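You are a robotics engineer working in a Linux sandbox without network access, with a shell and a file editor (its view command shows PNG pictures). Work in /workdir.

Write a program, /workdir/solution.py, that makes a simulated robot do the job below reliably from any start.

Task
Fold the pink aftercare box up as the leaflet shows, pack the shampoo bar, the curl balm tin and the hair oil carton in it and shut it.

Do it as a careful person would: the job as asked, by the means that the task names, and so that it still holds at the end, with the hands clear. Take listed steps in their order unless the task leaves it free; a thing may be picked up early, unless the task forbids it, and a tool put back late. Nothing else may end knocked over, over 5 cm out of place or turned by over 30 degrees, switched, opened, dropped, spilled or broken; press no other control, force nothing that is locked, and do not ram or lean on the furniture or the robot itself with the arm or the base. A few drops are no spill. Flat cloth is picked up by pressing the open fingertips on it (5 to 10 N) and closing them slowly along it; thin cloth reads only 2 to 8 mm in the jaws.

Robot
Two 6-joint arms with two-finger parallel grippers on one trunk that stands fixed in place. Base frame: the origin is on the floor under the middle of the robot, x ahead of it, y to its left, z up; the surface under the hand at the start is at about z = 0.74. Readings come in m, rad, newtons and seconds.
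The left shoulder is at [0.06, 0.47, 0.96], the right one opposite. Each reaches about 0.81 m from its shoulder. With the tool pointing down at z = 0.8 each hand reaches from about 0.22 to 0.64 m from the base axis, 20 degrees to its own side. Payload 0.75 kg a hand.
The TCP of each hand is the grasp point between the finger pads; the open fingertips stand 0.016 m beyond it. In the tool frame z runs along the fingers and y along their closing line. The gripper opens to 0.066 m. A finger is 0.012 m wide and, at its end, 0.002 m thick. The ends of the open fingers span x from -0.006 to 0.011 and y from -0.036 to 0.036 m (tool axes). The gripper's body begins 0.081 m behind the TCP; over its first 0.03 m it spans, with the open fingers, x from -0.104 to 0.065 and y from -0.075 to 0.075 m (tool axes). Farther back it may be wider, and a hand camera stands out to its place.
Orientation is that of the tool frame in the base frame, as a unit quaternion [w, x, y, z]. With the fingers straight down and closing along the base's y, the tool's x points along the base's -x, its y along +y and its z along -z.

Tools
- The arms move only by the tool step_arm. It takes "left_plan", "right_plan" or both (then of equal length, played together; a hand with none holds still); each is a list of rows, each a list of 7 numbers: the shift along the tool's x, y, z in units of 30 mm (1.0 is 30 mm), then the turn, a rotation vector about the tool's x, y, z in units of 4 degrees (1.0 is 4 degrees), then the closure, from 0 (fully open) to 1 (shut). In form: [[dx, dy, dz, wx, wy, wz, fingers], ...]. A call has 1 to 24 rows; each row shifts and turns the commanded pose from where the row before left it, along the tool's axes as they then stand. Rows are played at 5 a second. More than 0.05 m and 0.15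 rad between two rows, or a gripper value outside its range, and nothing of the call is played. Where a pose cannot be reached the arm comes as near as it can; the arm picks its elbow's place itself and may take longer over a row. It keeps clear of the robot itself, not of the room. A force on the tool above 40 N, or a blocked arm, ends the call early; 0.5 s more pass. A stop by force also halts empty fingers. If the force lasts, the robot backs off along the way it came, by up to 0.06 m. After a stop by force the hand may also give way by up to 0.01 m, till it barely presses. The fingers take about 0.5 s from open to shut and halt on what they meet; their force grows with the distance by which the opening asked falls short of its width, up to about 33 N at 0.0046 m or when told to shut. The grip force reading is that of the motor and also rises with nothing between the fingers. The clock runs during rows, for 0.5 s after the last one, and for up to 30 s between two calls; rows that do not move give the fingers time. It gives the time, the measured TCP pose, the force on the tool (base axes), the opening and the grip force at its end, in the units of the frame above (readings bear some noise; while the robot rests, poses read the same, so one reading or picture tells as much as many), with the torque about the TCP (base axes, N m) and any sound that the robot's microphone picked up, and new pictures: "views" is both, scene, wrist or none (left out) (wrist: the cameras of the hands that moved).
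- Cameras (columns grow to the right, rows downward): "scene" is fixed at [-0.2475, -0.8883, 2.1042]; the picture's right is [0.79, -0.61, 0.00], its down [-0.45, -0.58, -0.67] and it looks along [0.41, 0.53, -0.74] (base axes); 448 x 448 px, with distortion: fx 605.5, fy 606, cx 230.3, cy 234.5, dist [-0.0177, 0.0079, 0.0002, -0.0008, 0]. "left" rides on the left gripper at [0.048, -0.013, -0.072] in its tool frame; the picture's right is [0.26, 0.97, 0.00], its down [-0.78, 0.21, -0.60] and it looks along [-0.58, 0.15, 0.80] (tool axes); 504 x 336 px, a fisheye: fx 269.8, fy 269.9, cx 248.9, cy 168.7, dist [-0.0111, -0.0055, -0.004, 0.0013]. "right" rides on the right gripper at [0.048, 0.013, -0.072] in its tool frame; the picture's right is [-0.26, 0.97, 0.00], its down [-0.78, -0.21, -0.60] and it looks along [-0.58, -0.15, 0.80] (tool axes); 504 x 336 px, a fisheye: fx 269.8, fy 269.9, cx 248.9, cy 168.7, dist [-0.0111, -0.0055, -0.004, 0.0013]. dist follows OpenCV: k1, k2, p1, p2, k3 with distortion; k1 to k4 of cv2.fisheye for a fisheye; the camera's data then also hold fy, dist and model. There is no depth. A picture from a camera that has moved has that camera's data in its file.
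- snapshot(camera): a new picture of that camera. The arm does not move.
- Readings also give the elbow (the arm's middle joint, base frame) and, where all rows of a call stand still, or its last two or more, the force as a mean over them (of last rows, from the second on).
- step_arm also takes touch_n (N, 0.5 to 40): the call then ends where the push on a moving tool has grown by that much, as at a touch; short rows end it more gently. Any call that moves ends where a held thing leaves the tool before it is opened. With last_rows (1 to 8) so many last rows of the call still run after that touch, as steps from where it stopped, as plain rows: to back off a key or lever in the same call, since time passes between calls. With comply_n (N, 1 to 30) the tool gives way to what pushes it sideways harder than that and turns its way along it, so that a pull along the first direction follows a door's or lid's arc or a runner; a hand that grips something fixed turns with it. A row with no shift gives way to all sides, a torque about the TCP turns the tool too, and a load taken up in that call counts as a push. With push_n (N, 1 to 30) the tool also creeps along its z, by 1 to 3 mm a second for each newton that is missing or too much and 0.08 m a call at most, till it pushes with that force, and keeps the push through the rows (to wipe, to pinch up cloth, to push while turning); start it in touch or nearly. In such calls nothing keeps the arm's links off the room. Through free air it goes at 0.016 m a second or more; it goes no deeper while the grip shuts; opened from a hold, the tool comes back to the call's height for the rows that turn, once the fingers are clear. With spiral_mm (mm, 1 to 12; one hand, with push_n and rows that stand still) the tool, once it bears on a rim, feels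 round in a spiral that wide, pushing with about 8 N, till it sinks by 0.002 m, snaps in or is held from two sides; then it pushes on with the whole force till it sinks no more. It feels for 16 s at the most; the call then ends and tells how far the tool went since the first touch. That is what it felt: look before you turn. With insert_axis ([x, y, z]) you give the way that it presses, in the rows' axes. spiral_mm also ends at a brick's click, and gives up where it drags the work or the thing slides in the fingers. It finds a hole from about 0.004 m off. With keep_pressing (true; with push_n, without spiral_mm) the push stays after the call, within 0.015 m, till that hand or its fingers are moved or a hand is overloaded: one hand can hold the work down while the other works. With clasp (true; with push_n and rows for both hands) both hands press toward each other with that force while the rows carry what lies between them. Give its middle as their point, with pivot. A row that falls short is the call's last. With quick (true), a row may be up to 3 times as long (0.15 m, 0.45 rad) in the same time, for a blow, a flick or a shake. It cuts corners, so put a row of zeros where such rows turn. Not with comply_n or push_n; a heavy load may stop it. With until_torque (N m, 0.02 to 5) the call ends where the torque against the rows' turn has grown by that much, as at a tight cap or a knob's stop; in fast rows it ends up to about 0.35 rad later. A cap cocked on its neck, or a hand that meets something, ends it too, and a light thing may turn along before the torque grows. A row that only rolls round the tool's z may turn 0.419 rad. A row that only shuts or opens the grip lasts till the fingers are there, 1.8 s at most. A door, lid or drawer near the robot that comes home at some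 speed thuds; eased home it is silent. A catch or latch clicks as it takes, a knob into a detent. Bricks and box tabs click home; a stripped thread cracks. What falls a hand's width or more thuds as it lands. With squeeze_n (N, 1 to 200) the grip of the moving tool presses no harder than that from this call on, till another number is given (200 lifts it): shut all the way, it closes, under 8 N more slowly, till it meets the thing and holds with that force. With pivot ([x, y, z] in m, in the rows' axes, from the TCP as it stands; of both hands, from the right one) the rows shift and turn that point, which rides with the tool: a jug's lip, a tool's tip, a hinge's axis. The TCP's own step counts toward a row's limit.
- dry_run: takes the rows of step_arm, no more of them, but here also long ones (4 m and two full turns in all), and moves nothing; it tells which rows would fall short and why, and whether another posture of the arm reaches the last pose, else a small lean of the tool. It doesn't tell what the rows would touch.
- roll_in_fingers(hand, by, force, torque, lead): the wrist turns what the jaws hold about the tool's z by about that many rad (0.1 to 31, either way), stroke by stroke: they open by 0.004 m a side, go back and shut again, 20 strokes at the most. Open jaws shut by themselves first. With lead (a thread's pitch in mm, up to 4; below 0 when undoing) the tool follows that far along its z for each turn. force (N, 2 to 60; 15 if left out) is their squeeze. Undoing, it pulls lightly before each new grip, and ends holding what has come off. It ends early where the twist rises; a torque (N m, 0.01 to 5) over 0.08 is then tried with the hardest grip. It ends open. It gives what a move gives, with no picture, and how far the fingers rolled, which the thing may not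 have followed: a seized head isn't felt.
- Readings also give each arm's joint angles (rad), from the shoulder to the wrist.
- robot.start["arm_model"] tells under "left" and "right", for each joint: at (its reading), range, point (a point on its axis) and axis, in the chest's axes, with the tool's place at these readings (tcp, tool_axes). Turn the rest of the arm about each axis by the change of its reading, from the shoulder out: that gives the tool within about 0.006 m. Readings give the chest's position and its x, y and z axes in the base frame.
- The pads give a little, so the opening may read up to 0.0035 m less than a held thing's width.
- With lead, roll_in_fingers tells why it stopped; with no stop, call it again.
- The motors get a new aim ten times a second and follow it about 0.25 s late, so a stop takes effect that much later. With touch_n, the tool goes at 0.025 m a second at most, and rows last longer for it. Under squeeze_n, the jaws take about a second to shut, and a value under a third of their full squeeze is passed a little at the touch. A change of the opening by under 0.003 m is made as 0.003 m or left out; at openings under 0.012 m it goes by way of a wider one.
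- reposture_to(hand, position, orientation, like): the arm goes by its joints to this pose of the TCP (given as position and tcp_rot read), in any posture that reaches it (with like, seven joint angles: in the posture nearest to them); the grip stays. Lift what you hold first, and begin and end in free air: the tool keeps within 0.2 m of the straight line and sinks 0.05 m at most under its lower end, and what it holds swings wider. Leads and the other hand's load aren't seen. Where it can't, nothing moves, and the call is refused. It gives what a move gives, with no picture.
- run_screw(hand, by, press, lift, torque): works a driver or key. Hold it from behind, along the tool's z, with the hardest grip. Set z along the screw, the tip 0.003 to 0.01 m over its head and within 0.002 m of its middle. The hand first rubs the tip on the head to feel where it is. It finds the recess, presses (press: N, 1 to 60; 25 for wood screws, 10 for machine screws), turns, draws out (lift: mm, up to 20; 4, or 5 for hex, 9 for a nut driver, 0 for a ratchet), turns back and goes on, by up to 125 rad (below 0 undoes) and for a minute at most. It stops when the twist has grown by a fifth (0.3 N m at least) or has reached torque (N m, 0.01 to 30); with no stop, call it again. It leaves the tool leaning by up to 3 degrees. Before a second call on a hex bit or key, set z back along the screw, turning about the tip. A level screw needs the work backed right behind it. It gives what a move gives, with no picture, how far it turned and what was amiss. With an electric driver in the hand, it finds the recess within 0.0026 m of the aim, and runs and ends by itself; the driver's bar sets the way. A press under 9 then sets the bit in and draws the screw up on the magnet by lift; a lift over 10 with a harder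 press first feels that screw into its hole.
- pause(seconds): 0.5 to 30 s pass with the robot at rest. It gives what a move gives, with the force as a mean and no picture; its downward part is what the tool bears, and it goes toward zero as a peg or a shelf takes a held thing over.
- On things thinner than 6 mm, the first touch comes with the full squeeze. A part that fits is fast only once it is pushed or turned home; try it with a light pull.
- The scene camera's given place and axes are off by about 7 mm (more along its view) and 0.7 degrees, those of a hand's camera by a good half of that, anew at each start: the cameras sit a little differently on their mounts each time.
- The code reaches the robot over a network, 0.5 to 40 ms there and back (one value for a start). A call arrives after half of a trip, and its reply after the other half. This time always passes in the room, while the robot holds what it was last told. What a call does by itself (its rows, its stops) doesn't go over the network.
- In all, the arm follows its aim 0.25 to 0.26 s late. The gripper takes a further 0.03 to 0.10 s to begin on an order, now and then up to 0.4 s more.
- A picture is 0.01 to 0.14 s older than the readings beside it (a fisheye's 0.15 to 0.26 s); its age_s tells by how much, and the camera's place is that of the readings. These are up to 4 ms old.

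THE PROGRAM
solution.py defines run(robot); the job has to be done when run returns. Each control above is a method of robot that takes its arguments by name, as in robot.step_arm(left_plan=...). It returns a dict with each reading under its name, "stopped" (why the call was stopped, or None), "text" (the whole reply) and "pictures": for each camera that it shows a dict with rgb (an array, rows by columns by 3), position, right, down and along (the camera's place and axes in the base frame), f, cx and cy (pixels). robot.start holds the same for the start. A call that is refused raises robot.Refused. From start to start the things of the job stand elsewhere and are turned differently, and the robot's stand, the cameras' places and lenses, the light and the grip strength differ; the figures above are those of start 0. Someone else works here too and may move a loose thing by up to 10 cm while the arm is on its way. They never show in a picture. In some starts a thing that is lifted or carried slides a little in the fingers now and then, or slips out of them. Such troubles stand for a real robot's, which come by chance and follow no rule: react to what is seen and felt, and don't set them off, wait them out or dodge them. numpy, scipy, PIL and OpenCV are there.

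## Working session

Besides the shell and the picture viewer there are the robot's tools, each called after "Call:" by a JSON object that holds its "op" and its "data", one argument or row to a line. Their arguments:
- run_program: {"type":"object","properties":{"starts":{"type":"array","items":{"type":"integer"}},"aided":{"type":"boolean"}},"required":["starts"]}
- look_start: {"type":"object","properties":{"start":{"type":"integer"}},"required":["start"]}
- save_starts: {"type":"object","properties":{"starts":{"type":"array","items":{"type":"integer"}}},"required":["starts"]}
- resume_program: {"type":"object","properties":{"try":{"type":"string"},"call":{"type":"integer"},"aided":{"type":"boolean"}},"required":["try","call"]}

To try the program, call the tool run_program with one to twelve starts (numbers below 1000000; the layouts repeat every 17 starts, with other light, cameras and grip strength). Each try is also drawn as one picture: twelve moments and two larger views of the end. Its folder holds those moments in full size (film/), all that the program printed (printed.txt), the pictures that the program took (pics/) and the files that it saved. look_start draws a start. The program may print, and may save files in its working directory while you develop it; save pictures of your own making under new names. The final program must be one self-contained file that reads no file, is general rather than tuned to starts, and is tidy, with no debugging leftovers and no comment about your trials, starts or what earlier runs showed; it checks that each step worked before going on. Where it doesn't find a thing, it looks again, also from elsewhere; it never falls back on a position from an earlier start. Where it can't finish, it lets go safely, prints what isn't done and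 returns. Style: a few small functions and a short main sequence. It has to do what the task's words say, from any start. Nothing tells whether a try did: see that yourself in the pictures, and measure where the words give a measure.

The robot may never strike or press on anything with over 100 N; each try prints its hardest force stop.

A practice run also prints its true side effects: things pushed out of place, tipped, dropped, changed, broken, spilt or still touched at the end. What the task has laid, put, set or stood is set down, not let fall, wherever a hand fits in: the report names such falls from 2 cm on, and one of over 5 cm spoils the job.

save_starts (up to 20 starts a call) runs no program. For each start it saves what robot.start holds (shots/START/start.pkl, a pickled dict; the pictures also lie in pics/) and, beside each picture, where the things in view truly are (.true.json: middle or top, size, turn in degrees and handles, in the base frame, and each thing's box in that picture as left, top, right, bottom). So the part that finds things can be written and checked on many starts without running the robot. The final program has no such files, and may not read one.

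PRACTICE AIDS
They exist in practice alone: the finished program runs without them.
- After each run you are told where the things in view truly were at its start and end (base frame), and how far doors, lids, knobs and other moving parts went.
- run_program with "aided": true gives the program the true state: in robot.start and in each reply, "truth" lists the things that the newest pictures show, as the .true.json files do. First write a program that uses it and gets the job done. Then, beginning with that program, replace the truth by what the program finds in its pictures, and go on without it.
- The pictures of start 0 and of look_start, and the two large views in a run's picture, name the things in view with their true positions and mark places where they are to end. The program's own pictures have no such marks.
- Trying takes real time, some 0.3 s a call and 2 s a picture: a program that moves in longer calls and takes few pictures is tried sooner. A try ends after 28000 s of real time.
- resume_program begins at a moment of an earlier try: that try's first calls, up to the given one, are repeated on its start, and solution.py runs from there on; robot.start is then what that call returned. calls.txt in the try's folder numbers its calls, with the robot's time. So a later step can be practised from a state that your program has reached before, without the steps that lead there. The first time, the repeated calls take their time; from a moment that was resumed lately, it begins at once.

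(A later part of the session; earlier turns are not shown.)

```bash
cd /workdir && ls -la dev && wc -l dev/*.py dev/*.txt
```

```text
total 156
drwxr-xr-x 2 agent agent  4096 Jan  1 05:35 .
drwxr-xr-x 8 agent agent  4096 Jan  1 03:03 ..
-rw-r--r-- 1 agent agent   901 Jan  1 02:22 base0.py
-rw-r--r-- 1 agent agent  5047 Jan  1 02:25 bundle.py
-rw-r--r-- 1 agent agent  2997 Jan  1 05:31 clear.py
-rw-r--r-- 1 agent agent  3052 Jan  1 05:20 dbg.py
-rw-r--r-- 1 agent agent  1195 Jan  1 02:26 errm.py
-rw-r--r-- 1 agent agent  5490 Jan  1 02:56 exp_base.py
-rw-r--r-- 1 agent agent  4549 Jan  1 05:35 fake.py
-rw-r--r-- 1 agent agent   944 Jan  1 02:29 film.py
-rw-r--r-- 1 agent agent  1353 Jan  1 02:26 fing.py
-rw-r--r-- 1 agent agent  4107 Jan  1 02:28 fing2.py
-rw-r--r-- 1 agent agent   563 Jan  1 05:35 flap.txt
-rw-r--r-- 1 agent agent  4289 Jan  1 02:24 flatfit.py
-rw-r--r-- 1 agent agent   653 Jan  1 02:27 fric.py
-rw-r--r-- 1 agent agent   696 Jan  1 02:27 fric2.py
-rw-r--r-- 1 agent agent  1063 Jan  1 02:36 fric3.py
-rw-r--r-- 1 agent agent  1190 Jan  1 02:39 fric4.py
-rw-r--r-- 1 agent agent   819 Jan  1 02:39 fric5.py
-rw-r--r-- 1 agent agent   495 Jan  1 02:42 fric6.py
-rw-r--r-- 1 agent agent   689 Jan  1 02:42 fric7.py
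-rw-r--r-- 1 agent agent  1796 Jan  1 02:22 kin.py
-rwxr-xr-x 1 agent agent    47 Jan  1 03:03 lg
-rwxr-xr-x 1 agent agent   125 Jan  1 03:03 mk.sh
-rw-r--r-- 1 agent agent  9534 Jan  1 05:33 p1_arm.py
-rw-r--r-- 1 agent agent  1789 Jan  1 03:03 p2_box.py
-rw-r--r-- 1 agent agent 10263 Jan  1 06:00 p4_job.py
-rw-r--r-- 1 agent agent   889 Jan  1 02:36 plot.py
-rw-r--r-- 1 agent agent   553 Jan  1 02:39 top.py
-rw-r--r-- 1 agent agent  2071 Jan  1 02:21 u.py
   19 dev/base0.py
   66 dev/bundle.py
   40 dev/clear.py
   47 dev/dbg.py
   21 dev/errm.py
   57 dev/exp_base.py
   69 dev/fake.py
   15 dev/film.py
   18 dev/fing.py
   68 dev/fing2.py
   62 dev/flatfit.py
   11 dev/fric.py
   12 dev/fric2.py
   19 dev/fric3.py
   22 dev/fric4.py
   21 dev/fric5.py
   12 dev/fric6.py
   16 dev/fric7.py
   38 dev/kin.py
  234 dev/p1_arm.py
   41 dev/p2_box.py
  261 dev/p4_job.py
   14 dev/plot.py
   10 dev/top.py
   42 dev/u.py
   15 dev/flap.txt
 1250 total
```

```bash
cd /workdir/dev && cat p1_arm.py p2_box.py
```

```text
"""Folds the pink mailer box, packs the three goods and shuts the lid."""
import cv2
import numpy as np
from scipy.spatial.transform import Rotation

MM = 1e-3
JOINTS = [0, 1, 3, 4, 5, 6]
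OPEN = 0.066
ELBOW_MIN = 0.55
TABLE = 0.74
TIP = np.array([3.4, 0.0, 15.65]) * MM
DOWN = np.diag([-1.0, 1.0, -1.0])


def rotv(v):
    return cv2.Rodrigues(np.asarray(v, float))[0]


def logr(R):
    return Rotation.from_matrix(R).as_rotvec()


def rx(deg):
    return rotv([np.radians(deg), 0, 0])


def ry(deg):
    return rotv([0, np.radians(deg), 0])


def rz(deg):
    return rotv([0, 0, np.radians(deg)])


def frame(R, p):
    T = np.eye(4)
    T[:3, :3], T[:3, 3] = R, p
    return T


def apply(T, points):
    return np.asarray(points) @ T[:3, :3].T + T[:3, 3]


def blend(A, B, s):
    R = A[:3, :3] @ rotv(s * logr(A[:3, :3].T @ B[:3, :3]))
    return frame(R, (1 - s) * A[:3, 3] + s * B[:3, 3])


def gap(A, B):
    return np.linalg.norm(A[:3, 3] - B[:3, 3]), np.linalg.norm(logr(A[:3, :3].T @ B[:3, :3]))


class Mishap(Exception):
    """A step did not go as planned."""


class Arm:
    """One arm: its kinematics, its calibration and what its motors were last told."""

    STIFFNESS = np.array([62, 290, 220, 40, 85, 12])
    SAG = np.array([0, 23, 20, 45, 45, 0]) * 1e-3
    DRAG = np.array([2, 2, 2, 2, 2, 0]) * 1e-3
    LOAD_DRAG = np.array([0, 12, 11, 30, 30, 0]) * 1e-3

    def __init__(self, robot, name):
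        self.robot, self.name = robot, name
        model = robot.start["arm_model"][name]
        chest = np.array(robot.start["chest position"])
        self.at = np.array(model["at"])[JOINTS]
        self.range = np.array(model["range"])[JOINTS]
        self.points = np.array(model["point"])[JOINTS] + chest
        axes = np.array(model["axis"])[JOINTS]
        self.axes = axes / np.linalg.norm(axes, axis=1, keepdims=True)
        self.home = frame(Rotation.from_matrix(np.array(model["tool_axes"]).T).as_matrix(), model["tcp"] + chest)
        reach = self.points[4] - self.points[0]
        self.heading = np.arctan2(reach[1], reach[0])
        self.offset, self.shift = np.zeros(6), np.zeros(3)
        self.read(robot.start)
        self.width = min(self.opening, OPEN)
        self.forget()

    def forget(self):
        self.aim, self.told = self.q.copy(), self.q.copy()
        self.bias, self.way, self.push = np.zeros(6), np.zeros(6), np.zeros(3)

    def chain(self, q):
        T, points, axes = np.eye(4), [], []
        for point, axis, angle in zip(self.points, self.axes, q - self.at):
            points.append(apply(T, point))
            axes.append(T[:3, :3] @ axis)
            R = rotv(axis * angle)
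            T = T @ frame(R, point - R @ point)
        return T @ self.home, np.array(points), np.array(axes)

    def tip(self, q=None):
        """True pose of the point midway between the fingertips."""
        T = self.chain((self.q if q is None else q) + self.offset)[0]
        return frame(T[:3, :3], apply(T, TIP) + self.shift)

    def solve(self, tip, q):
        """Joint readings near q that put the fingertips at a true pose, and by how much they miss it."""
        goal = apply(tip, -TIP) - self.shift
        for _ in range(60):
            now, points, axes = self.chain(q + self.offset)
            miss = np.r_[goal - now[:3, 3], 0.2 * logr(tip[:3, :3] @ now[:3, :3].T)]
            if np.abs(miss).max() < 2e-5:
                break
            J = np.r_[np.cross(axes, now[:3, 3] - points).T, 0.2 * axes.T]
            step = J.T @ np.linalg.solve(J @ J.T + 2e-5 * np.eye(6), miss)
            q = q + step * min(1, 0.3 / np.abs(step).max())
            q = np.clip(q, self.range[:, 0] + 0.05, self.range[:, 1] - 0.05)
            q[2] = max(q[2], ELBOW_MIN)
        return q, np.linalg.norm(miss)

    def read(self, reply):
        q = np.array(reply[self.name + "_joint angles"])[JOINTS]
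        tcp, points, axes = self.chain(q)
        J = np.cross(axes, tcp[:3, 3] - points).T
        miss = reply[self.name + "_position"] - tcp[:3, 3]
        self.q = q + J.T @ np.linalg.solve(J @ J.T + 0.02 * np.eye(3), miss)
        self.force = np.array(reply[self.name + "_ft_force"])
        self.opening = reply[self.name + "_width"]
        self.reply = reply

    def lead(self, q, push):
        """Motor aim that holds the joints at q against sag and friction while the fingertips push."""
        tcp, points, axes = self.chain(q)
        masses = ((points[2], 2, 0.5), (points[4], 4, 0.5), (apply(tcp, [0, 0, -0.1]), 6, 1.0))
        load = sum(m * (np.arange(6) < n) * np.cross(axes, points - p)[:, 2] for p, n, m in masses)
        self.way = np.clip(self.way + (q - self.aim) / 3e-3, -1, 1)
        if push[2] < 0:
            self.way[1:3] = 1, 0
        self.aim = q
        effort = np.cross(axes, apply(tcp, TIP) - points) @ push / self.STIFFNESS
        return q + self.way * (self.DRAG + self.LOAD_DRAG * np.abs(load)) - self.SAG * load + self.bias + effort

    def rows_to(self, told, width):
        start, rows = self.told, []
        length, turn = gap(self.chain(start)[0], self.chain(told)[0])
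        n = int(max(length / 0.045, turn / 0.135)) + 1
        for s in np.arange(1, n + 1) / n:
            A, self.told = self.chain(self.told)[0], start + s * (told - start)
            step = np.linalg.inv(A) @ self.chain(self.told)[0]
            row = (*step[:3, 3] / 0.03, *np.degrees(logr(step[:3, :3])) / 4, np.clip(1 - width / OPEN, 0, 1))
            rows.append([float(v) for v in row])
        self.width = width
        return rows

    def play(self, rows, **options):
        for i in range(0, len(rows), 24):
            self.read(self.robot.step_arm(**{self.name + "_plan": rows[i:i + 24]}, **options))
            if self.reply["stopped"]:
                self.forget()
                self.width = min(self.opening, OPEN)
                raise Mishap(self.reply["stopped"])

    def route(self, goals, step):
        """Joint angles and jaw openings, row by row, through (tip pose, opening) goals."""
        route, q, width = [], self.aim, self.width
        for goal, new_width in goals:
            start = self.tip(q)
            length, turn = gap(start, goal)
            n = int(max(length / step, turn / min(5 * step, 0.12))) + 1
            for s in np.arange(1, n + 1) / n:
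                q, miss = self.solve(blend(start, goal, s), q)
                route.append((q, width + s * (new_width - width)))
            if miss > 4 * MM:
                raise Mishap("the %s hand does not reach" % self.name)
            width = new_width
        return route

    def follow(self, route, push=(0, 0, 0), wait=0, **options):
        before, self.push, rows = self.push, np.array(push, float), []
        for i, (q, width) in enumerate(route):
            s = min(1, (i + 1) / min(3, len(route)))
            rows += self.rows_to(self.lead(q, before + s * (self.push - before)), width)
        self.play(rows + [[0.0] * 6 + rows[-1][6:]] * wait, **options)

    def go(self, goals, step=0.02, **options):
        self.follow(self.route(goals, step), **options)

    def grip(self, width, squeeze=200, wait=4):
        self.follow([(self.aim, width)], self.push, wait, squeeze_n=squeeze)

    def trim(self):
        """Take the miss of the last free move into account in the next ones."""
        self.bias = np.clip(self.bias + 0.8 * (self.aim - self.q), -0.012, 0.012)

    def press(self, newtons):
        """Push down where the fingertips stand, correcting by the force that is felt."""
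        push = np.array([0.0, 0.0, -newtons])
        for _ in range(3):
            self.follow([(self.aim, self.width)], push, wait=3)
            if abs(self.force[2] - newtons) < 3:
                break
            push[2] = np.clip(push[2] + 0.8 * (self.force[2] - newtons), -newtons - 10, -1)

    def posture(self, tips, spare=0.0):
        """Joint angles, elbow up and wrist unflipped, for a run of tip poses; None where it is out of reach."""
        away = tips[0][:2, 3] - self.points[0][:2]
        waist = self.at[0] + self.axes[0][2] * (np.arctan2(away[1], away[0]) - self.heading)
        for roll in (0.0, 2.0, -2.0):
            q, run = np.array([waist, 0.4, 1.5, 0.0, 1.2, roll]), []
            for tip in tips:
                q, miss = self.solve(tip, q)
                if miss > MM or q[4] < 0.1 or abs(q[5]) > self.range[5, 1] - 0.05 - spare:
                    break
                run.append(q)
            else:
                return np.array(run)
        return None

    def travel(self, tip, width, clear):
        """Go through free air, at least at height clear, to a tip pose."""
        lifted = [T.copy() for T in (self.tip(self.aim), tip)]
        for T in lifted:
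            T[2, 3] = max(T[2, 3], clear)
        run = self.posture([lifted[1], tip])
        if run is None:
            raise Mishap("the %s hand does not reach" % self.name)
        if self.tip()[2, 3] < clear - 0.01:
            self.go([(lifted[0], self.width)], 0.035)
        self.swing(run[0])
        self.go([(tip, width)], 0.03, squeeze_n=200)

    def swing(self, q):
        """Go by the joints to a posture; the motors' aim is then known anew."""
        self.forget()
        self.told = self.lead(q, self.push)
        T = self.chain(self.told)[0]
        x, y, z, w = Rotation.from_matrix(T[:3, :3]).as_quat()
        self.read(self.robot.reposture_to(hand=self.name, position=T[:3, 3].tolist(), orientation=[w, x, y, z],
                                          like=np.insert(self.told, 2, 0).tolist()))


CARD = 3.0
HINGES = {  # panel: parent, a point of its crease on the flat blank (mm), the direction in which it runs out
    "right side": ("base", (81.5, 0), 0),
    "left side": ("base", (-81.5, 0), 180),
    "right front ear": ("right side", (81.5, -73.2), -90),
    "right back ear": ("right side", (81.5, 73.2), 90),
    "left front ear": ("left side", (-81.5, -73.2), -90),
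    "left back ear": ("left side", (-81.5, 73.2), 90),
    "front wall": ("base", (0, -76.5), -90),
    "wall top": ("front wall", (0, -125.7), -90),
    "inner wall": ("wall top", (0, -132.6), -90),
    "back wall": ("base", (0, 76.5), 90),
    "lid": ("back wall", (0, 125.7), 90),
    "right lid wing": ("lid", (77, 197), 0),
    "left lid wing": ("lid", (-77, 197), 180),
    "lid flap": ("lid", (0, 268.6), 90),
}


class Box:
    """Where the blank lies and how far each crease is folded (degrees)."""

    def __init__(self, x, y, yaw):
        self.x, self.y, self.yaw = x, y, yaw
        self.fold = dict.fromkeys(HINGES, 0.0)

    def panel(self, name, fold=None):
        """Takes points of the flat blank (m, z up from its underside) to where this panel has them."""
        if name == "base":
            return frame(rz(self.yaw), [self.x, self.y, TABLE])
        parent, point, heading = HINGES[name]
        point = np.array([*point, CARD / 2]) * MM
        R = rz(heading) @ ry(-{**self.fold, **(fold or {})}[name]) @ rz(-heading)
        return self.panel(parent, fold) @ frame(R, point - R @ point)

    def crease(self, name, fold=None):
        """Frame on a crease: x runs out along the unfolded panel, y along the crease, z to the inside."""
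        parent, point, heading = HINGES[name]
        return self.panel(parent, fold) @ frame(rz(heading), np.array([*point, CARD / 2]) * MM)
```

```bash
cd /workdir/dev && cat p4_job.py dbg.py flap.txt mk.sh
```

```text
def across(F, u, w, tilt, width=0.0, v=0.0, flip=1):
    """Tip pose for jaws that close across the crease F and lean inward by tilt, the inner tip at u, v, w (mm)."""
    R = ry(-tilt)
    return F @ frame(R @ rz(-90 * flip) @ DOWN, (np.array([u, v, w]) + R @ [width / 2, 0, 0]) * MM)


def raised(T, height):
    return frame(np.eye(3), [0, 0, height]) @ T


def alight(arm, tip, width, clear, heights=(22, 8)):
    """Come straight down on a pose, trimming the arm's error on the way."""
    arm.travel(raised(tip, 60 * MM), width, clear)
    for height in heights:
        arm.go([(raised(tip, height * MM), width)], 0.015)
        arm.trim()
    arm.go([(tip, width)], 0.004)


class Lever:
    """One fingertip stands inside a crease and holds the blank while the other works the flap."""

    def __init__(self, arm, F, length, angle, v, flip, first=14):
        self.arm, self.F, self.length, self.v, self.flip = arm, F, length, v, flip
        self.rise = length * np.sin(np.radians(angle))
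        self.inside = min(59 - length * np.cos(np.radians(angle)) - CARD / 2 * self.rise / length, 33)
        self.first = first
        self.lean = -1.8 if angle < 12 else 1

    def pose(self, lean, opening, lift=0.0):
        return across(self.F, -self.inside, CARD / 2 + lift, lean, opening, self.v, self.flip)

    def span(self, lean):
        """Jaw opening at which the flap's edge stays where the outer finger caught it."""
        t = np.radians(lean)
        return np.sqrt(max(self.length ** 2 - (self.rise + self.inside * np.sin(t)) ** 2, 0)) + self.inside * np.cos(t)

    def catch(self, squeeze):
        self.arm.grip((self.span(0) - 7) * MM, squeeze, wait=6)
        log("caught", self.arm, 1)

    def rock(self, lean, **options):
        slack = self.arm.opening / MM - self.span(self.lean)
        leans = np.linspace(self.lean, lean, 2 + int(abs(lean - self.lean) / 3.5))[1:]
        goals = [(self.pose(a, self.span(a) + slack), (self.span(a) + slack - 5) * MM) for a in leans]
        self.lean = lean
        self.arm.go(goals, 0.024, push=self.arm.push, **options)
        log("rock %d %.1f" % (lean, self.span(lean) + slack), self.arm, 1)

    def jaws(self, lean, opening, step=0.012, **options):
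        self.lean = lean
        self.arm.go([(self.pose(lean, opening), opening * MM)], step, **{"push": self.arm.push, **options})
        log("jaws %d %d" % (lean, opening), self.arm, 1)

    def upright(self, lean):
        arm = self.arm
        self.jaws(self.lean, min(66, arm.opening / MM + 4), push=(0, 0, -8), squeeze_n=200)
        arm.go([(self.pose(0.6 * self.lean, 58), 58 * MM), (self.pose(lean, 66), OPEN)], 0.01, push=arm.push)
        self.lean = lean
        log("upright", arm, 1)

    def shut(self):
        """Close the jaws step by step; tells whether they came all the way."""
        while self.arm.opening > 11 * MM:
            opening = max(self.arm.opening / MM - 10, 6)
            self.jaws(42, opening, 0.002, squeeze_n=10)
            if self.arm.opening / MM > opening + 4:
                return self.arm.opening < 25 * MM
        return True

    def lift(self):
        if self.rise < 2:
            self.arm.press(23)
            self.catch(15)
            self.rock(self.first)
            self.rock(2)
            self.jaws(-1.5, min(66, self.arm.opening / MM + 6), 0.003, squeeze_n=200)
        if self.rise < 0.33 * self.length:
            self.arm.press(19)
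            self.catch(9)
            self.rock(16)
            self.rock(32)
            self.rock(44, squeeze_n=8)
            self.upright(0)
            self.rise = 0.42 * self.length

    def fold(self):
        self.lift()
        for _ in range(2):
            self.arm.press(19)
            if self.rise < 0.75 * self.length:
                self.catch(9)
                for lean in (16, 30, 42):
                    self.rock(lean)
            else:
                self.jaws(20, 54, squeeze_n=10)
                self.jaws(42, 34)
            if self.shut():
                break
            self.upright(0)
            self.rise = 0.62 * self.length

    def leave(self):
        self.upright(2)
        self.arm.go([(self.pose(2, 66, 6), OPEN), (self.pose(2, 66, 60), OPEN)], 0.015)
        log("off", self.arm)

    def run(self, fully=True):
        alight(self.arm, self.pose(self.lean, 66), OPEN, TABLE + 0.09)
        try:
            self.fold() if fully else self.lift()
        except Mishap as e:
            say("MISHAP", e)
        self.leave()


def pointing(heading, tilt, roll=0):
    """Tool axes for fingers that lean by tilt so as to point along heading (degrees)."""
    return rz(heading) @ ry(-tilt) @ rz(roll) @ DOWN


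def on_box(job, point, R):
    return job.box.panel("base") @ frame(R, np.array(point, float) * MM)


def slide(arm, end, width):
    """Carry what lies under the fingertips to a pose, making up for the arm's give."""
    goal = end.copy()
    for _ in range(3):
        arm.go([(goal, width)], 0.012, push=arm.push)
        miss = (end - arm.tip())[:2, 3]
        log("slid", arm)
        if np.linalg.norm(miss) < 3 * MM:
            break
        goal[:2, 3] += miss
    arm.go([(raised(blend(goal, end, 0.7), 0.001), width)], push=arm.push / 2)


def drag(job, x, y, yaw):
    """Press both fingertips on the base and slide the blank to a place."""
    arm, spot = job.left, frame(pointing(-90, 0), np.array([0, 20, CARD]) * MM)
    alight(arm, job.box.panel("base") @ spot, 0.05, TABLE + 0.09, heights=(10,))
    arm.press(9)
    end = frame(rz(yaw), [x, y, TABLE]) @ spot
    slide(arm, end, 0.05)
    arm.go([(raised(end, 0.006), 0.05), (raised(end, 0.07), OPEN)], 0.02)


def hold_down(job, arm, point, R, newtons, width=0.0):
    alight(arm, on_box(job, point, R), width, TABLE + 0.09, heights=(10,))
    arm.press(newtons)
    log("holds", arm)


def let_go(arm, height=0.08):
    here = arm.tip(arm.aim)
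    arm.go([(raised(here, 0.006), arm.width), (raised(here, height), arm.width)], 0.03)


def withdraw(job, arm, point):
    """Move the hand, turned as it is, to a point over the box."""
    arm.go([(frame(arm.tip(arm.aim)[:3, :3], on_box(job, point, DOWN)[:3, 3]), OPEN)], 0.035)


def pinch_ear(job, name):
    """Take an ear from above and turn it well past square, so that it springs back to about square."""
    arm, side = job.left, HINGES[name][0]
    up = 1 if (side == "right side") == ("back" in name) else -1
    F = job.box.crease(name, {side: 88})

    def pose(angle, height=32, reach=44, turn=None):
        R = ry(-max(angle, first) if turn is None else -turn) @ rx(90 * up) @ rz(roll) @ DOWN
        return F @ frame(R, ry(-angle) @ [reach * MM, -up * height * MM, 0])

    for roll, first in [(180, 0), (180, 20), (180, 45)] if "front" in name else [(0, 0), (180, 0), (0, 20), (180, 20)]:
        if arm.posture([pose(a) for a in np.linspace(0, 162, 7)], 0.08) is not None:
            break
    say(name, roll, first)
    alight(arm, pose(0, reach=44 - first / 4), 44 * MM, TABLE + 0.09, heights=(30,))
    if first:
        arm.go([(pose(first), 16 * MM)], 0.012)
    arm.grip(0, 15, wait=6)
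    log("pinched", arm)
    arm.go([(pose(a), 0) for a in np.linspace(first, 162, 10)[1:]], 0.024)
    log("turned", arm)
    arm.go([(pose(a), 0) for a in (144, 126, 108, 92)], 0.024)
    arm.go([(pose(90), 0.016), (pose(90, 37), 0.02), (pose(90, 80), 0.03)], 0.015, squeeze_n=200)
    log("left", arm)


def fold_ears(job):
    for x, names in ((-60, ("right front ear", "right back ear")), (60, ("left back ear", "left front ear"))):
        hold_down(job, job.right, (x, -168, 6), pointing(62, 32), 8)
        for name in names:
            pinch_ear(job, name)
            job.look(job.left)
        if x > 0:
            withdraw(job, job.left, (-20, 60, 130))
        let_go(job.right)


def wall_point(angle, along, off):
    """Place (u, w in mm) of a point at a distance along a wall that stands at an angle, off its middle plane."""
    a = np.radians(angle)
    return np.array([along * np.cos(a) + off * np.sin(a), along * np.sin(a) - off * np.cos(a)])


def behind(F, point, tilt, width):
    """Goal for jaws across the crease F with the outer tip at a point (u, w in mm)."""
    t = np.radians(tilt)
    return across(F, point[0] - width * np.cos(t), point[1] - width * np.sin(t), tilt, width, 0, -1), width * MM


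def anchor_base(job):
    hold_down(job, job.left, (0, 46, 4), pointing(-90, 36, 90), 14)


def ahead(F, point, tilt, width):
    """Goal for jaws across the crease F with the inner tip at a point (u, w in mm)."""
    return across(F, *point, tilt, width, 0, -1), width * MM


def raise_front(job):
    arm, F = job.right, job.box.crease("front wall")
    inward = -F[:3, 0]
    anchor_base(job)
    alight(arm, behind(F, (114, 1.5), -42, 50)[0], 50 * MM, TABLE + 0.1)
    path = (93, 1), (87, 27), (73, 49), (54, 67), (31, 80), (-8, 79), (-22, 71), (-28, 62)
    for point in path:
        arm.go([behind(F, point, -42, 50)], 0.008, push=inward)
        log("raise %d %d" % point, arm)
    arm.go([behind(F, point, -42, 50) for point in ((-8, 80), (40, 78), (75, 65), (130, 100))], 0.02)
    log("off", arm)
    let_go(job.left)


def roll_home(job):
    arm, F = job.right, job.box.crease("front wall")
    fold = job.box.fold
    anchor_base(job)
    flap = fold["front wall"] + fold["wall top"] + fold["inner wall"]
    start = wall_point(fold["front wall"], 49, 0) + wall_point(flap, 26, 16)
    arm.travel(ahead(F, start + [50, 25], -40, 30)[0], 30 * MM, TABLE + 0.1)
    arm.go([ahead(F, start, -40, 40)], 0.015)
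    arm.trim()
    for point, tilt, width in (((15, 70), -40, 50), ((-19, 70), -40, 50), ((-30, 61), -40, 52), ((-30, 52), -30, 50),
                               ((-27, 43), -20, 42), ((-22, 34), -12, 36), ((-15, 29), 0, 28), ((-9, 28), 3, 18)):
        arm.go([ahead(F, point, tilt, width)], 0.006)
        log("curl %d %d" % point, arm)
    job.look(arm)
    arm.go([ahead(F, (-4, 28), 3, 0)], 0.004, squeeze_n=12, wait=6)
    log("pinch", arm)
    arm.go([ahead(F, (-4, 28), 3, 0)], 0.004, squeeze_n=200, wait=6)
    log("pinch hard", arm)
    arm.go([ahead(F, (-18, 30), 3, 30)], 0.004)
    log("open", arm)
    arm.go([ahead(F, (-18, 80), 3, 30)], 0.01)
    log("up", arm)
    job.look(arm)

import pickle,os
np.set_printoptions(precision=4, suppress=True, linewidth=200)
CAL={(7, 'left'):[1.0, 0.38, 0.01, -4.06, 1.55, 1.48, 4.8, 2.78, 1.48, -0.13, -0.22, -0.3, 4.3, -4.05, 1.0],
(7, 'right'):[0.94, -0.08, 0.43, -3.37, 0.92, -1.33, -3.8, 3.13, 2.87, 0.01, 0.01, -0.09, 4.12, 4.42, -1.79]}
LOG=open('log.txt','w'); PICS=[]; J=None
SHORT={n:''.join(w[0] for w in n.split())+(n.split()[-1][1] if n in('lid','left side','right side') else '') for n in HINGES}
def say(*a): print(*a,file=LOG,flush=True)
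def tr(r): return {t['name'][19:] if t['name'].startswith('pink') else t['name']:t for t in r.get('truth',[])}
LAST={}
def ang(r,every=False):
    T=tr(r); o=[]
    if '' in T: t=T['']; o.append('(%d %d %d y%.0f t%.0f)'%(*np.round((np.array(t['centre'])-[0,0,.741])/MM),t['yaw'],t['tilt']))
    return ' '.join(o+['%s:%.0f'%(SHORT[n],T[n]['now']) for n in HINGES if n in T and (abs(T[n]['now']-LAST.get(n,0))>.9 and not LAST.update({n:T[n]['now']}) or every and abs(T[n]['now'])>.9)])
VERB=0
def log(tag,a,level=0):
    if level>VERB: return
    B=np.linalg.inv(J.box.panel('base')); T=B@a.tip(); A=B@a.tip(a.aim)
    say(J.robot.n,a.name[0],tag,'%d,%d,%d'%tuple((T[:3,3]/MM).round()),'e%.0f,%.0f,%.0f'%tuple((T-A)[:3,3]/MM),'w',round(a.opening/MM,1),'g',a.reply[a.name+'_gripper_force'],'F%.0f,%.0f,%.0f'%tuple(B[:3,:3]@a.force),ang(a.reply))
class Count:
    def __init__(s,r): s.r=r; s.n=int(os.environ.get('N0',0))+N0; s.start=r.start; s.Refused=r.Refused; s.peak=0
    def __getattr__(s,k):
        def f(**kw):
            s.n+=1; r=getattr(s.r,k)(**kw)
            s.peak=max(getattr(s,'peak',0),*[np.linalg.norm(r[h+'_ft_force']) for h in ('left','right')])
            if VERB>1: say(s.n,k,*[(h[0],np.round(np.array(r[h+'_position'])/MM).astype(int).tolist(),r[h+'_ft_force']) for h in('left','right')],[l for l in r['text'].split('\n') if not any(l.startswith(x) for x in('left','right','time','chest','stops'))])
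            if r.get('stopped'): say(s.n,'STOP',r['stopped'])
            for key in r:
                if 'sound' in key or 'hear' in key or 'micro' in key: say(s.n,key,r[key])
            if r.get('pictures'): PICS.append(r); pickle.dump(PICS,open('log.pkl','wb'))
            return r
        return f
class Job:
    def __init__(s,robot):
        global J; J=s
        s.robot=robot=Count(robot); s.left,s.right=Arm(robot,'left'),Arm(robot,'right')
        for a in (s.left,s.right):
            a.offset=np.radians(CAL[7,a.name][:6]); a.shift=np.array(CAL[7,a.name][12:])*MM; a.swing(a.q)
        s.box=Box(0,0,0); s.take(robot.start)
    def take(s,r):
        T=tr(r)
        if '' in T: s.box.x,s.box.y,s.box.yaw=*T['']['centre'][:2],T['']['yaw']
        for n in HINGES:
            if n in T: s.box.fold[n]=T[n]['now']
    def look(s,a,views='both'):
        a.play([[0.]*6+[1-a.width/OPEN]],views=views); s.take(a.reply); say(s.robot.n,'  pic',len(PICS)-1,ang(a.reply,True),'peak %.0f'%s.robot.peak); s.robot.peak=0
def at(job,p,R=np.eye(3)): return job.box.panel('base')@frame(R@DOWN,np.array(p,float)*MM)
def flap(job,name,L,v,flip,goal):
    for i in range(4):
        before=job.box.fold[name]
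        if before>goal: break
        Lever(job.left,job.box.crease(name),L,before,v,flip).run()
        job.look(job.left,'both')
        if before>55: break
def roll(job):
    for i in range(5):
        before=job.box.fold['wall top']+job.box.fold['inner wall']
        if before>80: break
        F=job.box.crease('wall top')@frame(np.eye(3),[3.45*MM,0,0])
        Lever(job.left,F,50,before,0,-1,24).run()
        job.look(job.left,'both')
        if before>60: break
#!/bin/sh
cd /workdir/dev; cat p1_arm.py p2_box.py p4_job.py dbg.py - > ../solution.py; python3 -m py_compile ../solution.py
```

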